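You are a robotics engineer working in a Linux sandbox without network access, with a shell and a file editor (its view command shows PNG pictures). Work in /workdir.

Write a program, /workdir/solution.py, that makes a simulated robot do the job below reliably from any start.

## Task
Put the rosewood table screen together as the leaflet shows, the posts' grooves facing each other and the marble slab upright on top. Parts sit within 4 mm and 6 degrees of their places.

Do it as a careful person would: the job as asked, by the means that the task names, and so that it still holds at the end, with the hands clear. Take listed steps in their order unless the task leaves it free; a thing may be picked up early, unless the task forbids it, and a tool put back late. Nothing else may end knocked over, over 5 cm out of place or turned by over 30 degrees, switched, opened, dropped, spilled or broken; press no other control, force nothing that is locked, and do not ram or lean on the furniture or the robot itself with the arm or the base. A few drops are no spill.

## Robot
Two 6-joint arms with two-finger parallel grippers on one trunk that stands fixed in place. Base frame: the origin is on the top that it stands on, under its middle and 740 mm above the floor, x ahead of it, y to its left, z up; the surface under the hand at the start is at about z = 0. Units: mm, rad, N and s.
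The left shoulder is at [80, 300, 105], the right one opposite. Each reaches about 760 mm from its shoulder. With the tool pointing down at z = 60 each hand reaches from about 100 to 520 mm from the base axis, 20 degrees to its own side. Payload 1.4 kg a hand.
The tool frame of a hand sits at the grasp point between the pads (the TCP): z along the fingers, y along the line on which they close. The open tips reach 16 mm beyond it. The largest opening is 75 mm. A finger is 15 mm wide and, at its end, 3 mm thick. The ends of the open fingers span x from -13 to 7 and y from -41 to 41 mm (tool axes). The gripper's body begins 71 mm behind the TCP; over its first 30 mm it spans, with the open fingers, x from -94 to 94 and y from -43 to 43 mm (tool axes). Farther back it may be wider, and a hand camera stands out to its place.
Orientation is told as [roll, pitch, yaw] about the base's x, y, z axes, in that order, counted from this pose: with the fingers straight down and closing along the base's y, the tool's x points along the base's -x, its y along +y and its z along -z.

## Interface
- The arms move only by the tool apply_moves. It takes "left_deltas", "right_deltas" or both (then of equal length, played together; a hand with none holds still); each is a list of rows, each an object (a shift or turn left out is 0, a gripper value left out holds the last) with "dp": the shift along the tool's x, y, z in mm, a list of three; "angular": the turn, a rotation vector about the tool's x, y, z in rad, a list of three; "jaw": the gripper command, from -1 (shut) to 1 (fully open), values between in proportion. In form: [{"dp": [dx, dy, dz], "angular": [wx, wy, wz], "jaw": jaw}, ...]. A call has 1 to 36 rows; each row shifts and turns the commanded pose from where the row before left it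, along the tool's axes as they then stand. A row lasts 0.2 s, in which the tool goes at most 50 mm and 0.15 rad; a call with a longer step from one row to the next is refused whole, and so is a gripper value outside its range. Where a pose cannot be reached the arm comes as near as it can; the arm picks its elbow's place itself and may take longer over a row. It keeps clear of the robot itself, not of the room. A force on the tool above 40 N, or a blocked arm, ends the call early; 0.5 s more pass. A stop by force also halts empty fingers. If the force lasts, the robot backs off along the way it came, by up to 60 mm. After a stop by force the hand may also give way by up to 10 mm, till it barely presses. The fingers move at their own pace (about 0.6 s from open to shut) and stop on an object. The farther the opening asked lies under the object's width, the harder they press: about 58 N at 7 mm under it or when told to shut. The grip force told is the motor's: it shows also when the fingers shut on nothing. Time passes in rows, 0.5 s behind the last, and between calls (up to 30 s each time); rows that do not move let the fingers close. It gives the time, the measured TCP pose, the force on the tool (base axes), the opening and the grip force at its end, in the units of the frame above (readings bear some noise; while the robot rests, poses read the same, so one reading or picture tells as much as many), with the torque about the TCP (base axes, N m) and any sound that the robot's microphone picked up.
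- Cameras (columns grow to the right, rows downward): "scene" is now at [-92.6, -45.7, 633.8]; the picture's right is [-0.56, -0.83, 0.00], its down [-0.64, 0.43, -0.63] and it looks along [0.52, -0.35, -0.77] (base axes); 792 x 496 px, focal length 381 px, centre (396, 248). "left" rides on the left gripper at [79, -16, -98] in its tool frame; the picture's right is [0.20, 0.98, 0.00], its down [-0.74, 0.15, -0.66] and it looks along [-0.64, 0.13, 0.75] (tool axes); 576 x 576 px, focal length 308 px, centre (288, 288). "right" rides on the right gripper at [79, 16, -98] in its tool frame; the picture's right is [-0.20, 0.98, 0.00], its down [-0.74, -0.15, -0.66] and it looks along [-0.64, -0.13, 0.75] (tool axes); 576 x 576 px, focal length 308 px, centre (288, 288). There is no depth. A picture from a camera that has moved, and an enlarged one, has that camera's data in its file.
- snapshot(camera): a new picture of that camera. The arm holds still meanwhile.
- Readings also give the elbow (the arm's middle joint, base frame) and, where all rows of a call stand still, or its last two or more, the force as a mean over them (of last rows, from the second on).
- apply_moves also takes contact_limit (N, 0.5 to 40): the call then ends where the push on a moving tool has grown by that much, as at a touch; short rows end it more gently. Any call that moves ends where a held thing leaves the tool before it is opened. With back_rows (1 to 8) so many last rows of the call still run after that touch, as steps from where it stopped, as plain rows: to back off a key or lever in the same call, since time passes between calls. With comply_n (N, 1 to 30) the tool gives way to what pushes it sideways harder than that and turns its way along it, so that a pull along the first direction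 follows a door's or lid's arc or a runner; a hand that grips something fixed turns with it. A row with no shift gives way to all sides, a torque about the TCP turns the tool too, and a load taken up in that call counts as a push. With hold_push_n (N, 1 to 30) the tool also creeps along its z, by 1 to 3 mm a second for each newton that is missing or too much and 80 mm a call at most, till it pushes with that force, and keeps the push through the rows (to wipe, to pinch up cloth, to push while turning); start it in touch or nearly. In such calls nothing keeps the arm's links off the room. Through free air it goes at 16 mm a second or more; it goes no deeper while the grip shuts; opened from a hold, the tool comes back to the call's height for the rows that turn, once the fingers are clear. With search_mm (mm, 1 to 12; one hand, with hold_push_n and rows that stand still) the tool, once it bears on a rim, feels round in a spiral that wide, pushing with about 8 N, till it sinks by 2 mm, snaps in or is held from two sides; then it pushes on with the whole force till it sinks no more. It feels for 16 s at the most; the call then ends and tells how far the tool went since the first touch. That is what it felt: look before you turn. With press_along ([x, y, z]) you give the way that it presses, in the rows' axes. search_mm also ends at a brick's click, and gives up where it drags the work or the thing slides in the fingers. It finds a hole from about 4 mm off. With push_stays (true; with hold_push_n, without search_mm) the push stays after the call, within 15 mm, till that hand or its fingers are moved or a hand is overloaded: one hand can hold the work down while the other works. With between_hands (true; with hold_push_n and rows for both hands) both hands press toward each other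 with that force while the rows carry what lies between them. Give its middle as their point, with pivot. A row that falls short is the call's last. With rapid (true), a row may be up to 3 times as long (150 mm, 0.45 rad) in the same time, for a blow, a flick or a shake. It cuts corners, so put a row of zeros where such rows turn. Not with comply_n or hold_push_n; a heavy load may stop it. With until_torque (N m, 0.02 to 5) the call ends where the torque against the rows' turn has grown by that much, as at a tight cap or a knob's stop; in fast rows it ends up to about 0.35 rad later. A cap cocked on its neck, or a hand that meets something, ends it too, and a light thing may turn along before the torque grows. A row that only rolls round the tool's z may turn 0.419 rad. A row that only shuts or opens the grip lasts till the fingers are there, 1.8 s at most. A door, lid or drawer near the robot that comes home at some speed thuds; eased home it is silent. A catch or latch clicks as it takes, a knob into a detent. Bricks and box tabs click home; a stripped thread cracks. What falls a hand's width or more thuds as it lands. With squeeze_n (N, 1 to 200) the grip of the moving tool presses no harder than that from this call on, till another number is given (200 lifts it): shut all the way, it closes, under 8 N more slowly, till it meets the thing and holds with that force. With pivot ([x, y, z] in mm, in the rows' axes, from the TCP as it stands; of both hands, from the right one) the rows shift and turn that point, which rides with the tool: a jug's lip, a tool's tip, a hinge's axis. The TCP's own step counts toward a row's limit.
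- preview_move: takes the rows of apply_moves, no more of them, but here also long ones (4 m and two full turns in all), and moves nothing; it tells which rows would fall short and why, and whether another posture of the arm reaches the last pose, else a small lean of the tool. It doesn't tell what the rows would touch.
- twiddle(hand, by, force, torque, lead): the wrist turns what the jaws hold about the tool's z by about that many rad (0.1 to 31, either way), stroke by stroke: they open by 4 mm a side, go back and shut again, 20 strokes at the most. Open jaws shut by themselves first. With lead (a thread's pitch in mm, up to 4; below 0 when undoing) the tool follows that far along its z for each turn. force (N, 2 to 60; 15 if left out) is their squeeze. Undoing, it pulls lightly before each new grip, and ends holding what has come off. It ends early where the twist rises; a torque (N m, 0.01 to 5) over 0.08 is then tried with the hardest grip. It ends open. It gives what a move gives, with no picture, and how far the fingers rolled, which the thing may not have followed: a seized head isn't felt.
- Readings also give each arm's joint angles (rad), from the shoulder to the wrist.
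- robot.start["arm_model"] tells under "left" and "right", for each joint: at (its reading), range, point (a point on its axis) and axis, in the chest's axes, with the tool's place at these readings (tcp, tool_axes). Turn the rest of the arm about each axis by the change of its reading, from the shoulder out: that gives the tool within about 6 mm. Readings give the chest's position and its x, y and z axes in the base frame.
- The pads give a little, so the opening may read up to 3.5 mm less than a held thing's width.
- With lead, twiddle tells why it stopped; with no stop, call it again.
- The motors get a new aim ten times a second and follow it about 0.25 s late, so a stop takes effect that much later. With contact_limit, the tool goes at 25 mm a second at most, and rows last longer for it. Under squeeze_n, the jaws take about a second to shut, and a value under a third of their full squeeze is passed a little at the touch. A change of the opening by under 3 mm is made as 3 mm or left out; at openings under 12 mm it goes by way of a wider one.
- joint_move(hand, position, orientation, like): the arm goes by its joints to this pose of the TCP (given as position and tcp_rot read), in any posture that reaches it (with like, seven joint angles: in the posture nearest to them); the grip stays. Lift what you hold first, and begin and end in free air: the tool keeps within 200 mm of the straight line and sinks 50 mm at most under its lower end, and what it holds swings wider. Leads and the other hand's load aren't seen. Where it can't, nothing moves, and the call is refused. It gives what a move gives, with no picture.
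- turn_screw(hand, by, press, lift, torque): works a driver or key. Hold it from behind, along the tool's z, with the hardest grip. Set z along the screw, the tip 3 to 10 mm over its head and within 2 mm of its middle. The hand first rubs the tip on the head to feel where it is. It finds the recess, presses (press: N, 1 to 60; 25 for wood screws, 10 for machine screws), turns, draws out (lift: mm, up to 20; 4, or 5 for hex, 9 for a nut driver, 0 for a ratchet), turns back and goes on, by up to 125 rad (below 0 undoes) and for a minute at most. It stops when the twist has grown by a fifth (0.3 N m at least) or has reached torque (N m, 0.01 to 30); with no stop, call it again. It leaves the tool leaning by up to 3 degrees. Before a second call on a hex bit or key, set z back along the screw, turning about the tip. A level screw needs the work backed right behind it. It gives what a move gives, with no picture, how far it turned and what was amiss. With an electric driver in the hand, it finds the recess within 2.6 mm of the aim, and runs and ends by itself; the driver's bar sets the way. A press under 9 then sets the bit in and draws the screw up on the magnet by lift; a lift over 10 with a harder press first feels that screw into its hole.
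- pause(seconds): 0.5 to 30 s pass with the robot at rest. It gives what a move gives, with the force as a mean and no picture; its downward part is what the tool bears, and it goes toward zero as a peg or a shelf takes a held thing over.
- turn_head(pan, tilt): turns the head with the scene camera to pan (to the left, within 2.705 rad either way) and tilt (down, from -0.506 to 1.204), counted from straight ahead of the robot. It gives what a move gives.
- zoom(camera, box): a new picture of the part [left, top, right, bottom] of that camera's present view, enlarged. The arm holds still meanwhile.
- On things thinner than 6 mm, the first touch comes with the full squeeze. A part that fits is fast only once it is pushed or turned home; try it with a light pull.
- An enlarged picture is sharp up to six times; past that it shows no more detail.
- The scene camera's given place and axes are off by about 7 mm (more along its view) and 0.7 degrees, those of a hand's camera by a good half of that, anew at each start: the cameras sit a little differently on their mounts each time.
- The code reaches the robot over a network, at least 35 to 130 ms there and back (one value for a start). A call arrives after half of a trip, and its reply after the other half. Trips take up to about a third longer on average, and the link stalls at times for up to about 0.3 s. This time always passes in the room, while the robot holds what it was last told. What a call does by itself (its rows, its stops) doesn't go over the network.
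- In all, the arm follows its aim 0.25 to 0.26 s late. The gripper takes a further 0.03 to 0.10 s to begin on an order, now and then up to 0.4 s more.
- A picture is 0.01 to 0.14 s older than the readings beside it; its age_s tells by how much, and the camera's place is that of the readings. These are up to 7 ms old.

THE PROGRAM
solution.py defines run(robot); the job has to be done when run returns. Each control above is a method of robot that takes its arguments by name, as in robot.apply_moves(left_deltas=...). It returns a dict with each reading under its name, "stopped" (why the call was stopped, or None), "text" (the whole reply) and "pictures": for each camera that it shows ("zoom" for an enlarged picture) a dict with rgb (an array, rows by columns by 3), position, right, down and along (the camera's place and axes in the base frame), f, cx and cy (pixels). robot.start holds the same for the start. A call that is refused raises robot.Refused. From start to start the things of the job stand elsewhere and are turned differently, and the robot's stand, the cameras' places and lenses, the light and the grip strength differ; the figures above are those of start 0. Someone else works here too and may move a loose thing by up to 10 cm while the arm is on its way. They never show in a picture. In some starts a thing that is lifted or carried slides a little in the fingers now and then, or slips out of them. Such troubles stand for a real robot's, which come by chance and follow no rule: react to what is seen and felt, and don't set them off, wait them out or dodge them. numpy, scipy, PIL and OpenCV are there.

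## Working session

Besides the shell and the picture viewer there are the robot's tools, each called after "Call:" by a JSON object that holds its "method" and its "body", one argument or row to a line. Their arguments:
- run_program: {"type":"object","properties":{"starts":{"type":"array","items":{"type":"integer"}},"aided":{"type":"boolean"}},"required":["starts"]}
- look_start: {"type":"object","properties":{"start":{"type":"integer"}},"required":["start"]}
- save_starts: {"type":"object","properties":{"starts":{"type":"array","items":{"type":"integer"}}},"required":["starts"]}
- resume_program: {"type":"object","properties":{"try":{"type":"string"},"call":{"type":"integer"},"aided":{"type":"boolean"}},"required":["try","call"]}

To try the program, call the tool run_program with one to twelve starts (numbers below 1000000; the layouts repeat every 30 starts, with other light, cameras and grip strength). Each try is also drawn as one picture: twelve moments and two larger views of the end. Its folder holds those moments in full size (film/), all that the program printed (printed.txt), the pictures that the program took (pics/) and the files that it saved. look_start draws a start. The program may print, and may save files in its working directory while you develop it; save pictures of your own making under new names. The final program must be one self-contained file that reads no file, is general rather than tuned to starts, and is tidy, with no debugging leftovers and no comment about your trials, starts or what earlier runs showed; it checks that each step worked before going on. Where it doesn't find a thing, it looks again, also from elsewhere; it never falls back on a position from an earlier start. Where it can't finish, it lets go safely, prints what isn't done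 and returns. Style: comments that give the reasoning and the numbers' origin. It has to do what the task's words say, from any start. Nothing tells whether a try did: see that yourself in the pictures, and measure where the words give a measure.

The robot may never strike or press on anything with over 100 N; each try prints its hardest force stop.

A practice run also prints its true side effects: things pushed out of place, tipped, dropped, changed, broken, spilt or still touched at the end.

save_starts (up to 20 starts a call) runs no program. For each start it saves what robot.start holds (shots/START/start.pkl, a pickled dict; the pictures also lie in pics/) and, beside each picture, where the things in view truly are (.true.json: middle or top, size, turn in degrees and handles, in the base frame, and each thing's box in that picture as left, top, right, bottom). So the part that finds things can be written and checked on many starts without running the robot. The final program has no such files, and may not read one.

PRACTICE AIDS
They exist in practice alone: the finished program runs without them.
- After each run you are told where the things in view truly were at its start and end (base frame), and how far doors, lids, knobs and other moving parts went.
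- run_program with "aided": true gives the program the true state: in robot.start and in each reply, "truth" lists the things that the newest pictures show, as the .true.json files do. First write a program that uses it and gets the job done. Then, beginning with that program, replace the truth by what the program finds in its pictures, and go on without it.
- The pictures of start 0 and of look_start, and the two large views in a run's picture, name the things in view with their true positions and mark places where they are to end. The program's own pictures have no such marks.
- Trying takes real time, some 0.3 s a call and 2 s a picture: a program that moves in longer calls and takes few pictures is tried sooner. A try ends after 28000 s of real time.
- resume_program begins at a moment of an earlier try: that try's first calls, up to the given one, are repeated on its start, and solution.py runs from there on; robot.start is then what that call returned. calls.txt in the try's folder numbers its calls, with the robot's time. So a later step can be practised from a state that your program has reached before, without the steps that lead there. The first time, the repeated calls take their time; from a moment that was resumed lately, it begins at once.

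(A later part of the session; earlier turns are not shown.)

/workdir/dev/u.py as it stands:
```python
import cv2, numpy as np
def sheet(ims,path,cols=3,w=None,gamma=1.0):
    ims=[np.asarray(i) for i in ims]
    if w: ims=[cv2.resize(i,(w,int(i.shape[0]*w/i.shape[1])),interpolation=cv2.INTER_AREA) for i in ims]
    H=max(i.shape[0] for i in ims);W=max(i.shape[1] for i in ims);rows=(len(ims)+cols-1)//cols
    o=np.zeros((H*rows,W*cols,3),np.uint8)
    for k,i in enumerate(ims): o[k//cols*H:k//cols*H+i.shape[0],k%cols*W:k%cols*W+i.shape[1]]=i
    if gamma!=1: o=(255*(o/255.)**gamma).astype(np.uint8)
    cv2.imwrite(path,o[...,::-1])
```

```bash
cd /workdir; tail -c +25001 src/g_plan.py; cat src/i_eyes.py; cat dev/dbg.py
```

```text
 that lie there."""
        here, stands = self.scene['stand'], self.room.spots(20)
        stands = stands[self.is_free('stand', stands, 14.0, self.assembly | self.low)]
        skin = apply(stands, SHAPES['stand'].skin[::5])
        blocks = {name: ~Space(prisms_of([(shape_of(name), self.scene[name])])).clear(skin, 14.0, table=False)
                  for name in self.low}
        offsets = inverse(here) @ stands
        effort = np.linalg.norm(offsets[:, :2, 3], axis=1) / 100 + np.abs(np.arctan2(offsets[:, 1, 0], offsets[:, 0, 0]))
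        costs = self.outlook(stands, SLACK_LATER) + EXTRA_MOVE * (1 + sum(blocks.values()))
        costs += effort * (4.0 if self.standing else 0.2)
        worthwhile = costs < (self.outlook(here @ BOTH_WAYS, SLACK_NOW + 0.02).min() if go_on_here else np.inf)
        order = np.argsort(costs)[:worthwhile.sum()]
        return stands[order], costs[order], [[name for name in blocks if blocks[name][k]] for k in order]

    def lift_stand(self, goal):
        """The first move that carries the bare stand to the goal, or None."""
        goals = goal @ BOTH_WAYS
        worth = {key: self.at_table('stand', key, goals).min() for key in self.table_keys('stand')}
        return self.lay('stand', goals, np.zeros(2))[1] or self.relay(
            'stand', worth, self, lambda move: self.moved('stand', move.goal).lay('stand', goals, np.zeros(2))[1])[1]

    def drag_stand(self, goal):
        """The first of at most three moves that drag the stand with its parts to the goal, or None."""
        start, frame = self.scene['stand'], Space(prisms_of(bodies_of({seat: SEATS[seat] for seat in self.standing})))
        way = np.concatenate([start[None], straight(start, goal, 10, 0.05)])
        if not self.is_free('stand', way[2:], 4.0, self.assembly).all():
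            return None
        legs = [(self.space(side, self.assembly).reach(grasp, way, 20.0, SLACK_NOW + 0.03, 8.0)
                 + frame.tightness(side, grasp, grasp.pose), side, grasp) for side in SIDES for grasp in DRAG_GRASPS]
        at, first = 0, None
        for _ in range(3):
            ends = [at + np.isinf(np.append(costs[at:], np.inf)).argmax() - 1 for costs, _, _ in legs]
            best = max(range(len(legs)), key=lambda k: (ends[k], -legs[k][0][at:ends[k] + 1].max(initial=0)))
            if ends[best] <= at:
                return None
            at, (_, side, grasp) = ends[best], legs[best]
            first = first or Move('stand', side, grasp, start @ grasp.pose, way[at], None, 0)
            if at == len(way) - 1:
                ways = [state.space(first.side).way_out(state.scene['stand'] @ first.grasp.pose, open_skin(*first[1:3]))
                        for state in (self, self.moved('stand', first.goal))]
                return None if any(way is None for way in ways) else first._replace(ways=[ways[0], None, None, ways[1]])
        return None

    def next_move(self, may_move_stand):
        """The best move now, or None.  Once it bears a part the stand is moved only if it has to be."""
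        move = self.part_move()
        if move and (self.standing or not may_move_stand):
            return move
        tried = []
        for goal, _, in_the_way in zip(*self.better_places(bool(move))):
            if len(tried) > 25:
                break
            if any(far < 25 and angle < 0.2 for far, angle in (gap(goal, other) for other in tried)):
                continue
            tried.append(goal)
            future = self.moved('stand', goal)
            if in_the_way:
                seat = next(seat for seat in self.to_fill if kind_of(seat) == kind_of(in_the_way[0]))
                first = self.relay(in_the_way[0], future.options_for(seat, list(self.filled))[1], future)[1]
            else:
                first = self.drag_stand(goal) if self.standing else self.lift_stand(goal)
            if first and (in_the_way or future.part_move()):
                return first
        return move


# ---------------------------------------------------------------------------------------------
# Looking
# ---------------------------------------------------------------------------------------------

# Share of a model's edges that a fit finds: 0.4 to 0.85 if it is true, by the light; at most 0.33
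# after a wide search in a wrong place, and under 0.2 on the bare table.
FOUND, STILL_THERE = 0.45, 0.3
LIKELY = {'leaflet': 0.15, 'post': 0.62, 'rail': 0.62}    # colour scores worth a closer look; else 0.5
HEAD_TILT = 0.887      # shows the table from the robot's foot to the leaflet
THINGS = ('holder', 'leaflet1', 'leaflet2', 'stand', 'post1', 'post2', 'rail', *SLOTS)


def node_of(camera):
    return f'{camera} camera'


class Eyes:
    def __init__(self, robot, belief, arms):
        self.robot, self.belief, self.arms = robot, belief, arms
        self.lenses = {camera: View(node_of(camera), picture) for camera, picture in robot.start['pictures'].items()}
        self.mounts = {}
        self.contents = {'holder': SLOTS}    # what stands in the things that are yet to be found
        # The mounts are off by some 7 mm and 0.7 degrees, the hands' by half of that; most along the view.
        belief.put('head', None, camera_pose(robot.start['pictures']['scene']), spread(0.3, 0.03))
        belief.put(node_of('scene'), 'head', np.eye(4), spread([4, 4, 8], 0.5))

    def mount(self, side):
        """Learn where a resting hand's camera is said to sit."""
        picture = self.robot.snapshot(camera=side)['pictures'][side]
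        self.mounts[side] = inverse(NOMINAL[side].tool(self.belief.joints[side])) @ camera_pose(picture)
        self.belief.put(node_of(side), side, self.mounts[side], spread([2.5, 2.5, 5], 0.3))

    def view(self, camera, window=None):
        if window is None:
            picture = self.robot.snapshot(camera=camera)['pictures'][camera]
        else:
            picture = self.robot.zoom(camera=camera, box=window)['pictures']['zoom']
        if camera in SIDES:
            joints = NOMINAL[camera].joints(camera_pose(picture) @ inverse(self.mounts[camera]))
            if np.isfinite(joints).all():
                self.arms[camera].note_joints(joints, self.belief.opening[camera])
        return View(node_of(camera), picture)

    def turn_head(self, pan, tilt=HEAD_TILT):
        self.robot.turn_head(pan=float(pan), tilt=float(tilt))
        picture = self.robot.snapshot(camera='scene')['pictures']['scene']
        self.belief.put('head', None, camera_pose(picture), spread(0.3, 0.03))
        return View(node_of('scene'), picture)

    def close_up(self, camera, points, margin):
        """An enlarged view of these points of the base frame, with some mm round them."""
        lens = self.lenses[camera]
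        seen = apply(inverse(self.belief.pose(lens.camera)), points)
        if camera == 'scene' and not lens.covers(seen, 25).all():
            x, y, z = points.mean(0) - self.belief.pose('head')[:3, 3]
            self.turn_head(np.arctan2(y, x), min(np.arctan2(-z, np.hypot(x, y)), 1.2))
            seen = apply(inverse(self.belief.pose(lens.camera)), points)
        pixels, border = lens.project(seen), margin * lens.focal / np.maximum(seen[:, 2:], 50)
        low, high = np.clip([(pixels - border).min(0), (pixels + border).max(0)], 0, lens.size)
        share = max(((high - low) / lens.size).max(), 1 / 5)
        if share > 0.9:
            return self.view(camera)
        low = np.clip((low + high - share * lens.size) / 2, 0, (1 - share) * lens.size)
        return self.view(camera, np.r_[low, low + share * lens.size].round().tolist())

    def corners(self, names):
        return np.vstack([apply(self.belief.pose(name), shape_of(name).corners) for name in names])

    def freedom(self, name):
        """Covariance of how a thing may have moved, when it has."""
        parent, pose = self.belief.parent[name], self.belief.local[name]
        if parent in SIDES:
            between_pads = adjoint(inverse(pose))
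            return between_pads @ spread([5, 0.4, 5], np.array([0.8, 7, 0.8])) @ between_pads.T
        return on_table(name, pose, 10, 6) if parent is None else spread([0.6, 0.6, 4], 1.5)

    def around(self, eye):
        """The bodies other than the camera's own housing."""
        return [(owner, body, pose) for owner, body, pose in self.belief.bodies()
                if not body.holds(apply(inverse(pose), eye[None, :3, 3]), 3.0)[0]]

    def model(self, view, name):
        """The thing with all that stands in it, and whatever may hide them in this view."""
        belief, family = self.belief, self.belief.family(name)
        members = [(shape_of(member), np.eye(4) if member == name else belief.local[member]) for member in family]
        eye = belief.pose(view.camera)
        others = [(body, inverse(eye) @ pose, 8.0 if owner in SIDES and node_of(owner) != view.camera else 1.0)
                  for owner, body, pose in self.around(eye) if owner not in family]
        return members, others

    def fit(self, view, name, slack_cov=0.0):
        members, others = self.model(view, name)
        expected = self.belief.relative(view.camera, name)[0]
        return fit_model(view, members, expected, self.belief.doubt(view.camera, name) + slack_cov, others)

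    def recognise(self, view, name):
        """Correct the belief by this view of a thing.  True, False, or None if too little shows."""
        freedom = self.freedom(name)
        self.belief.loosen(name, 0.04 ** 2 * freedom)
        fit, moved = self.fit(view, name), self.fit(view, name, freedom)
        if fit is None or fit.shown < 0.12 and fit.support < 0.6:
            return None
        if moved and moved.shown > 0.12 and moved.support > max(fit.support + 0.06, FOUND):
            self.belief.loosen(name, freedom)
            fit = moved
        if fit.support < STILL_THERE:
            return False if fit.shown > 0.3 else None
        self.belief.observe(view.camera, name, fit.pose, fit.information)
        return True

    def look(self, camera, names):
        """Look at the things in one picture; tells for each whether it was there."""
        doubt = max(np.sqrt(self.belief.doubt(node_of(camera), name).diagonal()[:3].max()) for name in names)
        points = self.corners([member for name in names for member in self.belief.family(name)])
        view = self.close_up(camera, points, 14 + 2.5 * doubt)
        return {name: self.recognise(view, name) for name in names}

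    def forget(self, name):
        self.contents[name] = {member: self.belief.local[member] for member in self.belief.family(name)[1:]}
        self.belief.drop(name)

    def review(self):
        """Look again at all that is known, and forget what has gone."""
        for name in self.belief.things():
            if kind_of(name) != 'leaflet' and self.belief.parent.get(name, '') is None:
                for member, seen in self.look('scene', self.belief.family(name)).items():
                    if seen is False and member in self.belief.parent:
                        self.forget(member)

    def missing(self, kind=None):
        """The things to be looked for; what stands in a missing thing will be found with it."""
        elsewhere = [member for name, members in self.contents.items() if name not in self.belief.parent
                     for member in members]
        return [name for name in THINGS if kind in (None, kind_of(name))
                and name not in self.belief.parent and name not in elsewhere]

    def lacking(self):
        """A leaflet is only an obstacle, and one that the head cannot see is out of the way."""
        return [name for name in self.missing() if kind_of(name) != 'leaflet']

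    def suppose(self, name, parent, pose):
        self.belief.put(name, parent, pose, spread(0.1, 0.1))
        self.belief.loosen(name, self.freedom(name))
        for member, place in self.contents.get(name, {}).items():
            self.belief.put(member, name, place, spread([0.7, 0.7, 0.3], 0.8))

    def identify(self, camera, guesses):
        """Enlarge the place of these guesses (kind, parent, pose) and take the one that fits best."""
        points = [apply(self.belief.pose(parent) @ pose, SHAPES[kind].corners) for kind, parent, pose in guesses]
        view, trials = self.close_up(camera, np.vstack(points), 30), []
        for kind, parent, pose in guesses:
            for name in self.missing(kind)[:1]:
                self.suppose(name, parent, pose)
                fit = self.fit(view, name)
                if fit and fit.shown > 0.35 and fit.support > FOUND:
                    trials.append((fit, name, parent, pose))
                self.belief.drop(name)
        if trials:
            fit, name, *place = max(trials, key=lambda trial: trial[0].support)
            self.suppose(name, *place)
            self.belief.observe(view.camera, name, fit.pose, fit.information)

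    def try_usual_places(self, camera):
        """A lost part may well be in its slot or in its seat."""
        for parent, places in (('holder', SLOTS), ('stand', SEATS)):
            for seat, pose in places.items():
                kind = kind_of(seat)
                taken = any(gap(pose, self.belief.local[name])[0] < 10 for name in self.belief.family(parent)[1:])
                if parent in self.belief.parent and self.missing(kind) and not taken:
                    poses = pose @ turn(Z, np.arange(4 if kind == 'post' else 1) * 90 * DEG)
                    self.identify(camera, [(kind, parent, turned) for turned in poses])

    def survey(self):
        """Search the whole table with the head's camera."""
        if not self.lacking():
            return
        shots = [(self.turn_head(pan), self.belief.pose('head')) for pan in (0.35, -0.7)]
        for kind in dict.fromkeys(map(kind_of, THINGS)):
            for view, head in shots:
                self.comb('scene', view, head @ self.belief.local[view.camera], kind)
        self.try_usual_places('scene')

    def glance(self, side):
        """Take in all that a hand's camera sees."""
        view = self.view(side)
        for name in THINGS:
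            if kind_of(name) != 'leaflet' and self.belief.parent.get(name, '') is None:
                self.recognise(view, name)
        for kind in dict.fromkeys(map(kind_of, self.lacking())):
            self.comb(side, view, self.belief.pose(view.camera), kind)

    def in_sight(self, side, q, points):
        """For each posture, which points the hand's camera would see well."""
        cameras = self.belief.linkage(side).tool(q) @ self.mounts[side]
        rays = points - cameras[:, None, :3, 3]
        seen, distance = rays @ cameras[:, :3, :3], np.linalg.norm(rays, axis=2)
        # The fingers cover the lower half of the picture.
        return (self.lenses[side].covers(seen, 110) & (seen[..., 1] < 0)
                & (distance < 420) & (rays[..., 2] < -0.55 * distance))

    def hidden(self, points):
        """Which of the points the head's camera cannot see."""
        eye = self.belief.pose(node_of('scene'))[:3, 3]
        hidden = np.zeros(len(points), bool)
        for _, body, pose in self.belief.bodies():
            hidden |= body.hides(apply(inverse(pose), eye[None])[0], apply(inverse(pose), points), 5.0)
            hidden &= ~body.holds(apply(inverse(pose), points), 5.0)
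        return hidden

    def comb(self, camera, view, eye, kind):
        """Try the likeliest places for a missing kind of thing in one view."""
        if not self.missing(kind):
            return
        covered = silhouettes(view, eye, [piece[1:] for piece in self.around(eye)], 1)
        found = [place for rest in RESTS.get(kind, ()) for place in search(view, eye, covered, kind, rest)]
        tried = []
        for score, pose in sorted(found, key=lambda place: -place[0]):
            if not self.missing(kind) or len(tried) > 2 or score < LIKELY.get(kind, 0.5):
                break
            centre = (pose @ [*SHAPES[kind].centre, 1])[None, :3]
            taken = any(shape_of(name).holds(apply(inverse(at), centre), 12.0)[0]
                        for name, at in self.belief.scene().items())
            if not taken and all(np.linalg.norm(centre - other) > 15 for other in tried):
                tried.append(centre)
                self.identify(camera, [(other, None, guess) for other, guess in look_alikes(kind, pose)])


def look_alikes(kind, pose):
    """Kinds and poses that show much the same patch of colour."""
    centre = shift(*(pose @ [*SHAPES[kind].centre, 1])[:2])
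    about = centre @ HALF_TURN @ inverse(centre)
    if kind in ('holder', 'stand'):
        return [(kind, pose), (kind, about @ pose)]
    if kind not in ('post', 'rail'):
        return [(kind, pose)]
    length = pose[:3, Z if kind == 'post' else X]
    lying = centre @ turn(Z, np.arctan2(length[1], length[0]))
    return [('rail', lying @ rest) for rest in RESTS['rail']] + [
        ('post', lying @ end @ rest) for rest in RESTS['post'] for end in BOTH_WAYS]



# ======================= development appendix =======================
import pickle as _pk, time as _tm, traceback as _tb, base64 as _b64, zlib as _zl, sys as _sys
np.set_printoptions(precision=1, suppress=True, linewidth=220)
_LOG = open('log.txt', 'w'); _S = dict(calls=0, n=0, t0=_tm.time(), truth=None, t=0, pics=0)
OPT = dict(overlay=True, maxsteps=99)
def L(*a): print(f"[{_S['calls']}]", *a, file=_LOG, flush=True)
_print = print
def P(*a): _print(*a, flush=True); L('##', *a)
def print(*a, **k): _print(*a, **k) if k else P(f"c{_S['calls']}", *a)
def tw(T): return untwist(T) * [1, 1, 1, 1 / DEG, 1 / DEG, 1 / DEG]
class _Robot:
    def __init__(s, r): s.r = r; s.start = r.start; s.Refused = r.Refused
    def __getattr__(s, n):
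        f = getattr(s.r, n)
        def g(**k):
            _S['calls'] += 1; r = f(**k); _S['t'] = r.get('t', _S['t'])
            if n in ('zoom', 'snapshot'): _S['pics'] += 1
            if r.get('truth'): _S['truth'] = r['truth']
            if r.get('stopped'): L('## STOP', n, r['stopped'])
            _S['last'] = r if 'right_ft_force' in r else _S.get('last')
            for key in r:
                if 'sound' in key and r[key]: P('SOUND', r[key])
            return r
        return g
def _overlay(view, members, pose, others, text, size=400):
    edges, _ = visible_edges(view, members, pose, others)
    px = view.project(apply(pose, edges.points)); im = (255 * (view.rgb / 255) ** 0.7).astype(np.uint8)
    if len(px): lo = px.min(0) - 25; hi = px.max(0) + 25; c = (lo + hi) / 2; h = max(hi - lo) / 2
    else: c = view.size / 2; h = max(view.size) / 2
    s = size / (2 * h); M = np.array([[s, 0, size / 2 - s * c[0]], [0, s, size / 2 - s * c[1]]])
    im = cv2.warpAffine(im, M, (size, size), flags=cv2.INTER_CUBIC)
    for p, w in zip(px, edges.weights):
        q = M @ [*p, 1]; cv2.circle(im, (int(round(q[0])), int(round(q[1]))), 0, (0, 255, 0) if w == 1 else (0, 255, 255), 1)
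    cv2.putText(im, text, (3, 12), 0, 0.42, (255, 255, 0), 1)
    return im
_OV = []
def _wrap(cls, name):
    def deco(f):
        o = getattr(cls, name); setattr(cls, name, lambda s, *a, **k: f(o, s, *a, **k))
    return deco
@_wrap(Eyes, 'fit')
def _(o, s, view, name, *a, **k):
    f = o(s, view, name, *a, **k); _S.setdefault('fits', []).append((name, f, s.belief.relative(view.camera, name)[0], s.model(view, name))); return f
def _report(view, res):
    fits = _S.pop('fits', []); good = [x for x in fits if x[1]]
    if not good: return
    name, f, exp, (mem, oth) = max(good, key=lambda x: x[1].support - (0.06 if res != 'id' and x is not fits[0] else 0))
    txt = f"{len(_OV)} c{_S['calls']} {view.camera[0]} {name} {res} " + '/'.join(f'{x[1].support:.2f}' for x in good) + f' sh{f.shown:.2f}'
    L('  fit', txt, 'f', round(view.focal), tw(inverse(exp) @ f.pose))
    _OV.append(cv2.imencode('.jpg', _overlay(view, mem, f.pose, oth, txt)[..., ::-1], [1, 90])[1])
@_wrap(Eyes, 'recognise')
def _(o, s, view, name, *a, **k):
    _S.pop('fits', None); r = o(s, view, name, *a, **k); _report(view, r); return r
@_wrap(Eyes, 'view')
def _(o, s, *a, **k):
    _S['view'] = o(s, *a, **k); return _S['view']
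@_wrap(Eyes, 'identify')
def _(o, s, *a, **k):
    _S.pop('fits', None); r = o(s, *a, **k); _report(_S['view'], 'id'); return r
_OBS = []
@_wrap(Belief, 'observe')
def _(o, s, observer, name, measured, information):
    if observer: _OBS.append(dict(call=_S['calls'], observer=observer, name=name, measured=measured, information=information, parent=s.parent[name], local=s.local[name], cam=s.local[observer],
                     head=s.local.get('head'), joints=dict(s.joints), lag=dict(s.lag), load=dict(s.load)))
    return o(s, observer, name, measured, information)
@_wrap(Arm, 'learn')
def _(o, s, goal, *a):
    L('    learn miss', s.miss(goal), 'lead', s.lead * 1000); return o(s, goal, *a)
@_wrap(Job, 'rub')
def _(o, s, arm, hand, point, radius):
    m = arm.miss(hand, point); r = o(s, arm, hand, point, radius); L('## rub', radius, m, '->', arm.miss(hand, point)); _S['seq'][-1] += '*'; return r
@_wrap(Arm, 'line')
def _(o, s, goals, *a, **k):
    r = o(s, goals, *a, **k); g = np.reshape(goals, (-1, 4, 4))[-1]
    L('   line to', g[:3, 3], 'miss', s.miss(g), 'F', np.array(_S['last'][s.side + '_ft_force']), 'w', round(s.opening(), 1)); return r
@_wrap(Arm, 'settle')
def _(o, s, goal, back, tol, point=(0, 0, 0)):
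    r = o(s, goal, back, tol, point); L('   settled', s.miss(goal, point), 'rot', tw(inverse(s.pose()) @ goal)[3:], 'F', np.array(_S['last'][s.side + '_ft_force'])); return r
@_wrap(Arm, 'swing')
def _(o, s, q):
    r = o(s, q); L('   swing', s.side, q.round(2).tolist(), 'err mrad', (q - s.joints()) * 1000); return r
@_wrap(Arm, 'set_opening')
def _(o, s, w):
    r = o(s, w); L('   jaw', w, '->', s.opening()); return r
def _desc(m):
    h = m.goal @ m.grasp.pose
    return f"{m.name}:{m.side[0]} -> {m.seat or (m.goal[:2, 3].round().tolist(), round(np.degrees(np.arctan2(m.goal[1, 0], m.goal[0, 0]))))} tilt {np.degrees(np.arccos(min(1,-h[2, 2]))):.0f} drop {m.drop}"
@_wrap(Planner, 'next_move')
def _(o, s, *a, **k):
    t = _tm.time(); m = o(s, *a, **k)
    L(f"## c{_S['calls']} {_tm.time() - _S['t0']:.0f}s plan({_tm.time() - t:.0f}s)", m and _desc(m)); m and L('ways', m.ways); _S.setdefault('seq', []).append(m and m.name[0] + m.name[-1] + m.side[0] + ('' if m.seat else '>')); return m
@_wrap(Job, 'step')
def _(o, s):
    _S['n'] += 1
    if _S['n'] > OPT['maxsteps'] or s.troubles > OPT.get('maxtroubles', 4): raise SystemError('max steps')
    _save(s, f"state_{_S['calls']}.pkl")
    for n, T in s.belief.scene().items(): L('  at', n, (T @ [*shape_of(n).centre, 1])[:3], 'rel', tw(s.belief.local[n]))
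    return o(s)
class _Pk(_pk.Pickler):
    def persistent_id(s, o):
        if isinstance(o, _Robot): return 'robot'
        if isinstance(o, np.ndarray) and o.ndim == 3 and o.size > 300000: return 'img'
        if isinstance(o, type) and o.__name__ in globals() and globals()[o.__name__] is o and o.__module__ == Job.__module__: return 'cls' + o.__name__
def _dump(o):
    if isinstance(o, _Robot): return ('@robot',)
    if isinstance(o, Belief) and _S.get('inb'): return ('@belief',)
    if type(o).__name__ in ('Job', 'Belief', 'Arm', 'Eyes', 'View', 'Room'):
        return ('@obj', type(o).__name__, {k: _dump(v) for k, v in vars(o).items() if k not in ('rgb', 'channels', 'robot', 'belief', 'arms', 'nominal')})
    if isinstance(o, dict): return {k: _dump(v) for k, v in o.items()}
    return o
def _load(o):
    if isinstance(o, tuple) and o and isinstance(o[0], str) and o[0] == '@obj':
        x = object.__new__(globals()[o[1]]); x.__dict__.update({k: _load(v) for k, v in o[2].items()}); return x
    if isinstance(o, dict): return {k: _load(v) for k, v in o.items()}
    return o
def _save(job, path):
    _pk.dump(dict(job=_dump(job), belief=_dump(job.belief), arms=_dump(job.arms), calls=_S['calls']), open(path, 'wb'))
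def _restore(d, robot, job=None):
    d = _load(d); j = d['job']
    if job is not None: job.__dict__.update(vars(j)); j = job
    j.belief = d['belief']; j.arms = d['arms']; _S['calls'] = d['calls']
    for x in (j.eyes, *j.arms.values()): x.robot = robot; x.belief = j.belief
    j.eyes.arms = j.arms; j.robot = robot; j.room.belief = j.belief
    for k, a in j.arms.items():
        a.nominal = NOMINAL[k]
        if np.isscalar(j.belief.load[k]): j.belief.load[k] = NO_LOAD
    return j
STATE = None
_run = run
def run(robot):
    R = _Robot(robot)
    globals().update({k: v for k, v in OPT.items() if k.isupper()})
    if STATE:
        d = _pk.loads(_zl.decompress(_b64.b64decode(STATE)))
        Job.__init__ = lambda s, r: _restore(d, r, s) and None
        Job.wake = lambda s: None
        if not OPT.get('stock'):
            _w, _t = Job.withdraw, Job.take_stock
            def _once(s): Job.withdraw, Job.take_stock = _w, _t
            Job.withdraw = lambda s: None; Job.take_stock = _once
    try: _run(R)
    except Exception as e: P('EXC', repr(e)); L(_tb.format_exc()); isinstance(e, (Trouble, SystemError)) or print(''.join(_tb.format_tb(e.__traceback__)[-2:])[-400:])
    _pk.dump(_OV, open('ov.pkl', 'wb')); _pk.dump(_OBS, open('obs.pkl', 'wb'))
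    P(*_S.get('seq', [])); P(f"end calls {_S['calls']} pics {_S['pics']} real {_tm.time() - _S['t0']:.0f}s sim {_S['t']:.0f}s")
```

```bash
cd /workdir; cat src/e_vision.py; cat dev/lg dev/so.py dev/t5.py dev/env.sh; ls runs
```

```text
# ---------------------------------------------------------------------------------------------
# Seeing: fitting edge models to pictures, and searching pictures by colour
# ---------------------------------------------------------------------------------------------

Edges = namedtuple('Edges', 'points ways weights siblings')
Fit = namedtuple('Fit', 'pose information support shown')
MODEL_ERROR = 0.2      # mm by which one edge of a model may be off, all along it
PIXEL_ERROR = 0.4      # scatter of a single sample of an edge


def camera_pose(picture):
    axes = np.array([picture['right'], picture['down'], picture['along']], float).T
    return make_pose(Rotation.from_matrix(axes).as_matrix(), picture['position'])


class View:
    """One picture, taken by the camera that is this node of the belief."""

    def __init__(self, camera, picture):
        self.camera, self.rgb = camera, picture['rgb'].astype(np.float32)
        self.focal = picture['f']
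        self.middle = np.array([picture['cx'], picture['cy']]) - 0.5    # pixel centres are whole
        self.size = np.array(self.rgb.shape[1::-1])
        red, green, blue = np.moveaxis(self.rgb, 2, 0)
        # Rosewood in glare is as bright as the table, so colour differences count as edges too.
        channels = np.dstack([(red + green + blue) / 3, 1.2 * (red - green), 0.8 * (green - blue)])
        self.channels = cv2.GaussianBlur(channels, (0, 0), 0.8)

    def project(self, points):
        """Pixels of points given in the camera's frame."""
        return self.middle + self.focal * points[..., :2] / np.maximum(points[..., 2:], 1.0)

    def covers(self, points, border=4):
        pixels = self.project(points)
        return ((pixels > border) & (pixels < self.size - 1 - border)).all(-1) & (points[..., 2] > 20)

    def normals(self, pose, edges):
        """Pixels of the edge samples, the edges' unit normals there, and pixels per mm."""
        points = apply(pose, edges.points)
        pixels = self.project(points)
        along = unit(self.project(apply(pose, edges.points + 0.2 * edges.ways)) - pixels)
        return pixels, along[:, ::-1] * [-1, 1], self.focal / np.maximum(points[:, 2], 1.0)

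    def motion(self, pose, points):
        """Sideways motion of the points, in mm as the camera sees it, for each twist of the pose."""
        seen = apply(pose, points)
        across = (np.eye(3)[:2] - (seen[:, :2] / seen[:, 2:])[..., None] * np.eye(3)[2]) @ pose[:3, :3]
        return np.concatenate([across, np.cross(points[:, None], across)], 2)

    def nearest_edges(self, pixels, normals, reach):
        """The clearest edge within about `reach` pixels along each normal: pixel, clarity 0..1."""
        offsets = np.arange(-np.ceil(2.5 * reach + 1), np.ceil(2.5 * reach + 1) + 0.1, 0.5)
        profile = 0
        for beside in (-2.0, 0.0, 2.0):
            line = (pixels + beside * normals[:, ::-1] * [-1, 1])[:, None]
            line = (line + offsets[:, None] * normals[:, None]).astype(np.float32)
            profile = profile + cv2.remap(self.channels, line, None, cv2.INTER_LINEAR,
                                          borderMode=cv2.BORDER_REPLICATE) / 3
        slope = np.linalg.norm(profile[:, 4:] - profile[:, :-4], axis=2) / 2
        before, at, after, offsets = slope[:, :-2], slope[:, 1:-1], slope[:, 2:], offsets[3:-3]
        peaks = np.where((at > after) & (at >= before), at, 0)
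        best = np.arange(len(at)), (np.sqrt(peaks) * np.exp(-0.5 * (offsets / reach) ** 2)).argmax(1)
        bend = np.minimum(before[best] - 2 * at[best] + after[best], -1e-6)
        offset = offsets[best[1]] + np.clip(0.25 * (before[best] - after[best]) / bend, -0.25, 0.25)
        # A slope of 2.5 grey levels a pixel stands well out of the cameras' grain.
        return pixels + offset[:, None] * normals, peaks[best] ** 2 / (peaks[best] ** 2 + 2.5 ** 2)

    def edge_maps(self, factor, border):
        """Soft maps of the edges in eight directions, shrunk by a factor and given a border."""
        small = cv2.resize(self.channels, None, fx=factor, fy=factor, interpolation=cv2.INTER_AREA)
        small = cv2.GaussianBlur(small, (0, 0), 0.9)
        across, down = cv2.Sobel(small, -1, 1, 0) / 8, cv2.Sobel(small, -1, 0, 1) / 8
        slopes = [np.linalg.norm(across * np.cos(a) + down * np.sin(a), axis=2)
                  for a in np.arange(8, dtype=np.float32) * np.float32(np.pi / 8)]
        return [np.pad(np.tanh(np.maximum(slopes[k] - 0.5 * slopes[k - 4], 0) / 3), border)
                for k in range(8)]

    def colour(self, name):
        """How much each pixel looks like a material, from its ratios to the picture's grey."""
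        smooth = cv2.GaussianBlur(self.rgb, (0, 0), 0.8)
        logs = np.log((smooth / np.maximum(np.median(smooth[::4, ::4], (0, 1)), 1) + 0.08) / 1.08)
        red, yellow = logs[..., 0] - logs[..., 1], logs[..., :2].mean(2) - logs[..., 2]

        def ramp(value, low, high):
            return np.clip((value - low) / (high - low), 0, 1)

        # The grey table stays within 0.05 of 0; rosewood has red >= 0.1 even in glare and less
        # yellow than red; the pale woods have about twice as much yellow as red.
        if name == 'rosewood':
            return ramp(red, 0.03, 0.11) * ramp(1.3 * red - yellow, -0.08, 0.0)
        if name == 'boxwood':
            return ramp(yellow, 0.12, 0.25) * ramp(yellow - 1.4 * red, 0.0, 0.08)
        if name == 'paper':
            return ramp(logs.mean(2) + 2 * np.clip(yellow, 0, 0.15), 0.0, 1.1) * ramp(-yellow, -0.3, -0.2)
        return ramp(np.maximum(np.abs(red), np.abs(yellow) / 1.6), 0.12, 0.2)


def visible_edges(view, members, pose, others):
    """The edge samples that should show, and the share of the model's own that this is.

    `members` are shapes with their poses in one rigid frame, whose pose before the camera is
    `pose`; `others` are bodies with their poses before the camera, and a margin for each.
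    """
    parts, total = [], 0
    for shape, place in members:
        shown, outline = shape.seen_from(inverse(pose @ place)[:3, 3])
        total += shown.sum()
        seen = apply(pose @ place, shape.points)
        shown &= view.covers(seen)
        seen -= 0.5 * unit(seen)
        mates = [(body, pose @ at, 0.0) for body, at in members if at is not place]
        for body, at, margin in mates + others:
            back = inverse(at)
            shown[shown] = ~body.hides(back[:3, 3], apply(back, seen[shown]), margin)
        parts.append((apply(place, shape.points[shown]), shape.ways[shown] @ place[:3, :3].T,
                      np.where(outline[shown], 1.0, 0.5), shape.siblings[shown]))
    edges = Edges(*map(np.concatenate, zip(*parts)))
    return edges, len(edges.points) / max(total, 1)


def likely_poses(view, edges, pose, cov, count=3):
    """Poses, among those that the covariance allows, whose edges lie on edges of the picture.

    Mostly the model is just shifted in the picture, so every shift is tried; the changes of its
    look are covered by random draws.
    """
    edges = Edges(*(field[::len(edges.points) // 130 + 1] for field in edges))
    motion = view.motion(pose, edges.points)
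    common = motion.mean(0)
    scale = np.median(view.normals(pose, edges)[2])
    shifts = common @ cov @ common.T + 0.5 * np.eye(2)
    warp = np.sqrt(np.einsum('nik,kl,nil->', motion - common, cov, motion - common) / len(motion))
    factor = min(1.0, 1.6 / scale, 22 / (scale * np.sqrt(np.trace(shifts))))
    reach = int(2.8 * np.sqrt(shifts.diagonal().max()) * scale * factor) + 1
    maps = view.edge_maps(factor, reach)
    steps = np.arange(-reach, reach + 1) / (scale * factor)
    steps = np.dstack(np.meshgrid(steps, steps))
    unlikely = 0.006 * np.einsum('yxi,ij,yxj->yx', steps, np.linalg.inv(shifts), steps)
    follow = cov @ common.T @ np.linalg.inv(shifts)    # the likeliest twist for a shift
    random = np.random.default_rng(0)
    draws = random.multivariate_normal(np.zeros(6), 1.5 * cov, int(np.clip(10 * warp ** 2, 1, 90)))
    draws[0] = 0
    found = []
    for draw in draws - draws @ (follow @ common).T:
        pixels, normals, _ = view.normals(pose @ twist(draw), edges)
        bins = np.round(np.arctan2(normals[:, 1], normals[:, 0]) / (np.pi / 8)).astype(int) % 8
        score = np.zeros(unlikely.shape, np.float32)
        for (x, y), k, weight in zip(((pixels + 0.5) * factor).astype(int), bins, edges.weights):
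            patch = maps[k][y:y + 2 * reach + 1, x:x + 2 * reach + 1]
            if x >= 0 and y >= 0 and patch.shape == score.shape:
                score += patch if weight == 1 else weight * patch
        score = score / edges.weights.sum() - unlikely
        for _ in range(2):
            y, x = np.unravel_index(score.argmax(), score.shape)
            found.append((score[y, x], motion @ draw + steps[y, x]))
            score[max(y - 2, 0):y + 3, max(x - 2, 0):x + 3] = -1
    chosen = []
    for _, moved in sorted(found, key=lambda item: -item[0]):
        if len(chosen) < count and all(np.linalg.norm(moved - other, axis=1).mean() > 1.5 for other in chosen):
            chosen.append(moved)
    rates = motion.reshape(-1, 6)
    solve = np.linalg.solve(np.eye(6) + cov @ rates.T @ rates / 10, cov @ rates.T / 10)
    return [pose @ twist(solve @ moved.ravel()) for moved in chosen]


def refine(view, edges, pose, expected, cov, reaches):
    """Pull the model onto the nearest edges, which are sought within ever fewer mm."""
    prior = np.linalg.inv(cov)
    for reach in reaches:
        pixels, normals, scale = view.normals(pose, edges)
        reach = max(reach * np.median(scale), 0.9)
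        targets, clarity = view.nearest_edges(pixels, normals, reach)
        # The samples of one edge share its model error, so together they count as two.
        variance = (PIXEL_ERROR / scale) ** 2 + MODEL_ERROR ** 2 * np.maximum(edges.siblings / 2, 1)
        for _ in range(3):
            miss = ((targets - view.project(apply(pose, edges.points))) * normals).sum(1)
            agree = edges.weights * clarity / (1 + (miss / reach) ** 2) ** 2
            rates = np.einsum('ni,nik->nk', normals, view.motion(pose, edges.points))
            weighted = rates.T * (agree / variance)
            information = weighted @ rates
            pull = weighted @ (miss / scale) + prior @ untwist(inverse(pose) @ expected)
            pose = pose @ twist(np.linalg.solve(information + prior, pull))
    return pose, information, agree.sum() / edges.weights.sum()


def fit_model(view, members, expected, cov, others):
    """Fit the members, as one rigid body, near their expected pose; None if too little shows."""
    cov = cov + spread(0.05, 0.02)
    edges, _ = visible_edges(view, members, expected, others)
    if len(edges.points) < 20:
        return None
    motion = view.motion(expected, edges.points)
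    doubt = np.sqrt(np.einsum('nik,kl,nil->', motion, cov, motion) / len(motion))
    starts = [expected] + (likely_poses(view, edges, expected, cov) if doubt > 0.8 else [])

    def merit(result):
        off = untwist(inverse(expected) @ result[0])
        return result[2] - 0.003 * off @ np.linalg.solve(cov, off)

    pose = max((refine(view, edges, start, expected, cov, (min(doubt, 1.6), 1.0, 0.6))
                for start in starts), key=merit)[0]
    edges, shown = visible_edges(view, members, pose, others)
    if len(edges.points) < 20:
        return None
    return Fit(*refine(view, edges, pose, expected, cov, (0.6, 0.45, 0.4)), shown)


def probes(kind, rest):
    """Points that have the thing's colour, and pairs of points of which at least one has not."""
    random = np.random.default_rng(0)
    if kind == 'leaflet':
        # The blank margin of its face, and the air beside it.
        face = turn(X, -np.arctan2(*LEAFLET_TOP))
        height = np.hypot(*LEAFLET_TOP)
        rim = [(x, 0, z, 0, 0, sign) for x in np.linspace(-190, 190, 9) for z, sign in ((0, -1), (height, 1))]
        rim += [(210 * sign, 0, z, sign, 0, 0) for z in np.linspace(20, height - 20, 9) for sign in (-1, 1)]
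        rim = random.permutation(np.array(rim))
        outside = apply(face, rim[:, :3] + 10 * rim[:, 3:])
        return apply(face, rim[:, :3] - 8 * rim[:, 3:]), outside, outside
    shape = SHAPES[kind]
    corners = apply(rest, shape.corners)
    cloud = random.uniform(corners.min(0) - [12, 12, 0], corners.max(0) + [12, 12, 0], (6000, 3))
    own = apply(inverse(rest), cloud)
    inside = cloud[shape.holds(own, -2.5)][:36]
    skin = apply(rest, shape.skin)
    away = np.linalg.norm(cloud[:1500, None, :2] - skin[::3, :2], axis=2).min(1)
    ring = cloud[:1500][(away > 7) & (away < 11)] * [1, 1, 0]
    # As many at the ends as along the sides, or the table's wooden rim would pass for a post.
    bearings = np.arctan2(*(ring[:, :2] / np.abs(ring[:, :2]).max(0)).T)
    ring = ring[np.cos(bearings - np.arange(36)[:, None] * 137.5 * DEG).argmax(1)]
    # Seen at a slant the thing covers the table behind it, but not the air above that spot.
    return inside, ring, ring + [0, 0, corners[:, 2].max()]


def silhouettes(view, eye, bodies, grow):
    """Mask of the pixels that these bodies (with poses in the base frame) cover."""
    mask = np.zeros(view.rgb.shape[:2], np.uint8)
    for body, pose in bodies:
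        for solid in body.solids:
            seen = apply(inverse(eye) @ pose, solid)
            if (seen[:, 2] > 20).sum() >= 3:
                outline = cv2.convexHull(view.project(seen[seen[:, 2] > 20]).astype(np.int32))
                cv2.fillConvexPoly(mask, outline, 1)
                cv2.polylines(mask, [outline], True, 1, 2 * grow + 1)
    return mask > 0


def lookup(view, eye, image, points, default):
    """The image's values at points of the base frame; the default outside the picture."""
    seen = apply(inverse(eye), points)
    x, y = np.moveaxis(np.clip(view.project(seen) + 0.5, 0, view.size - 1).astype(int), -1, 0)
    return np.where(view.covers(seen, 0), image[y, x], default)


def search(view, eye, covered, kind, rest):
    """Places on the table where the colours fit the thing lying as `rest`: (score, pose), best first.

    Pixels that are `covered` by something known count neither for nor against it.
    """
    unknown = 0.3
    looks = np.where(covered, unknown, view.colour(SHAPES[kind].colour))
    inside, low, high = probes(kind, rest)
    # Cell and angle are such that a probe moves by less than its distance from the outline.
    cell = {'leaflet': 10, 'holder': 6}.get(kind, 4)
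    yaws = np.arange(0, 2 * np.pi, 1.4 * cell / SHAPES[kind].radius)
    spots = np.mgrid[-50:680:cell, -690:690:cell, 0:1].reshape(3, -1).T.astype(float)
    anchor = inside[np.linalg.norm(inside[:, :2], axis=1).argmin()] * [1, 1, 0]
    spots = spots[lookup(view, eye, looks, spots + [0, 0, inside[:, 2].min() + 4], 0) > 0.45]
    spots, turns = spots.repeat(len(yaws), 0), np.tile(np.arange(len(yaws)), len(spots))
    turned = [apply(turn(Z, yaws), points - anchor) for points in (inside, low, high)]
    for count, keep in ((4, 30000), (12, 3000), (36, 300)):
        on, near, above = (lookup(view, eye, looks, spots[:, None] + points[turns, :count], unknown)
                           for points in turned)
        score = on.mean(1) - np.minimum(near, above).mean(1)
        best = np.argsort(-score)[:keep]
        spots, turns, score = spots[best], turns[best], score[best]
    found = []
    for spot, k, value in zip(spots, turns, score):
        pose = shift(*spot) @ turn(Z, yaws[k]) @ shift(*-anchor) @ rest
        centre = pose[:3] @ [*SHAPES[kind].centre, 1]
        if all(np.linalg.norm(centre - other) > 0.35 * SHAPES[kind].radius for _, _, other in found):
            found.append((value, pose, centre))
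    return [(value, pose) for value, pose, _ in found]


#!/bin/bash
# lg RUN_START FROM TO [extra grep -v]
f=$(ls -d /workdir/runs/0*$1/log.txt | head -1)
grep -v -E "swing|\]   at |ways|learn miss${4:+|$4}" $f | awk -F'[][]' -v a=$2 -v b=$3 '$2+0>=a && $2+0<=b' | cut -c1-160 | sed -E 's/ +/ /g; s/\[ /[/g'
import pickle,sys,glob,cv2
from u import sheet
d=glob.glob(f"/workdir/runs/0*{sys.argv[1]}")[0];O=pickle.load(open(d+'/ov.pkl','rb'));idx=[]
for a in sys.argv[2:]:
    idx+=list(range(len(O)))[slice(*[int(x) if x else None for x in a.split(':')])] if ':' in a else [int(a)]
sheet([cv2.imdecode(O[i],1)[...,::-1] for i in idx],'/tmp/a.png',cols=4 if len(idx)>6 else 3)
import time,sys
from core import *
import k0,pickle;from lay import *
def world(s,seed=0):
    r=pickle.load(open(f'/workdir/shots/{s}/start.pkl','rb'));P=poses(s)
    if 'post2' not in P: P['post2']=shift(280,-430,0)@turn(Z,1.5)@RESTS['post'][0]
    if 'leaflet1' not in P:
        c=P['stand'][:2,3];P['leaflet1']=shift({19:385,7:500,16:480,12:450,22:440}.get(s,470),c[1])@turn(Z,-np.pi/2)
    q={h:NOMINAL[h].joints(k0.read(r,h)) for h in SIDES};parked={h:np.r_[q[h][0],PARKED[1:]] for h in SIDES}
    reach=np.vstack([apply(T,b.corners) for h in SIDES for qq in (q[h],parked[h]) for b,T in NOMINAL[h].bodies(qq,75)])
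    room=Room(Belief(),parked,reach);room.widen(P)
    return P,room
def desc(m):
    g=m.grasp.pose;h=m.goal@g;return f"{m.name}:{m.side[0]}"+(f">({m.goal[0,3]:.0f},{m.goal[1,3]:.0f},{np.degrees(np.arctan2(m.goal[1,0],m.goal[0,0])):.0f})" if not m.seat else '')+f"t{np.degrees(np.arccos(min(1,-h[2,2]))):.0f}"+(f"d{m.drop}" if m.drop else '')
def play(s,stop=99):
    P,room=world(s);standing={};filled=set();out=[];t=time.time();n=0
    for it in range(22):
        if len(filled)==9: break
        pl=Planner(room,P,standing,filled,[])
        if it==stop: return pl
        m=pl.next_move(n<4)
        if m is None: out.append(f'STUCK{it}');break
        out.append(desc(m))
        if m.name=='stand': P=pl.moved('stand',m.goal).scene;n+=1
        else:
            P={**P,m.name:m.goal}
            if m.seat:
                standing[m.seat]=m.name;L=inverse(P['stand'])@m.goal
                if min(gap(L,SEATS[m.seat]@y)[1] for y in SYMMETRIES[kind_of(m.name)])<.1: filled.add(m.seat)
    print(s,'%.0fs'%(time.time()-t),len(out),' '.join(out).replace('bracket','b').replace('post','p').replace('stand','S'),flush=True)
    return pl
if __name__=='__main__':
  for s in map(int,sys.argv[1:]): play(s)
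export OMP_NUM_THREADS=1 OPENBLAS_NUM_THREADS=1; ulimit -v 1900000; cd /workdir/dev
par(){ s=$1; shift; printf '%s\n' "$@" | xargs -P2 -n1 timeout 250 python $s 2>&1; }
002_start1
004_start3
005_start3
006_start3
007_start8
008_start3
009_start11
009_start3
010_start20
011_start20
012_start20
013_start24
014_start13
014_start24
014_start5
015_start20
016_start20
017_start20
018_start20
019_start1
019_start4
019_start8
019_start9
```

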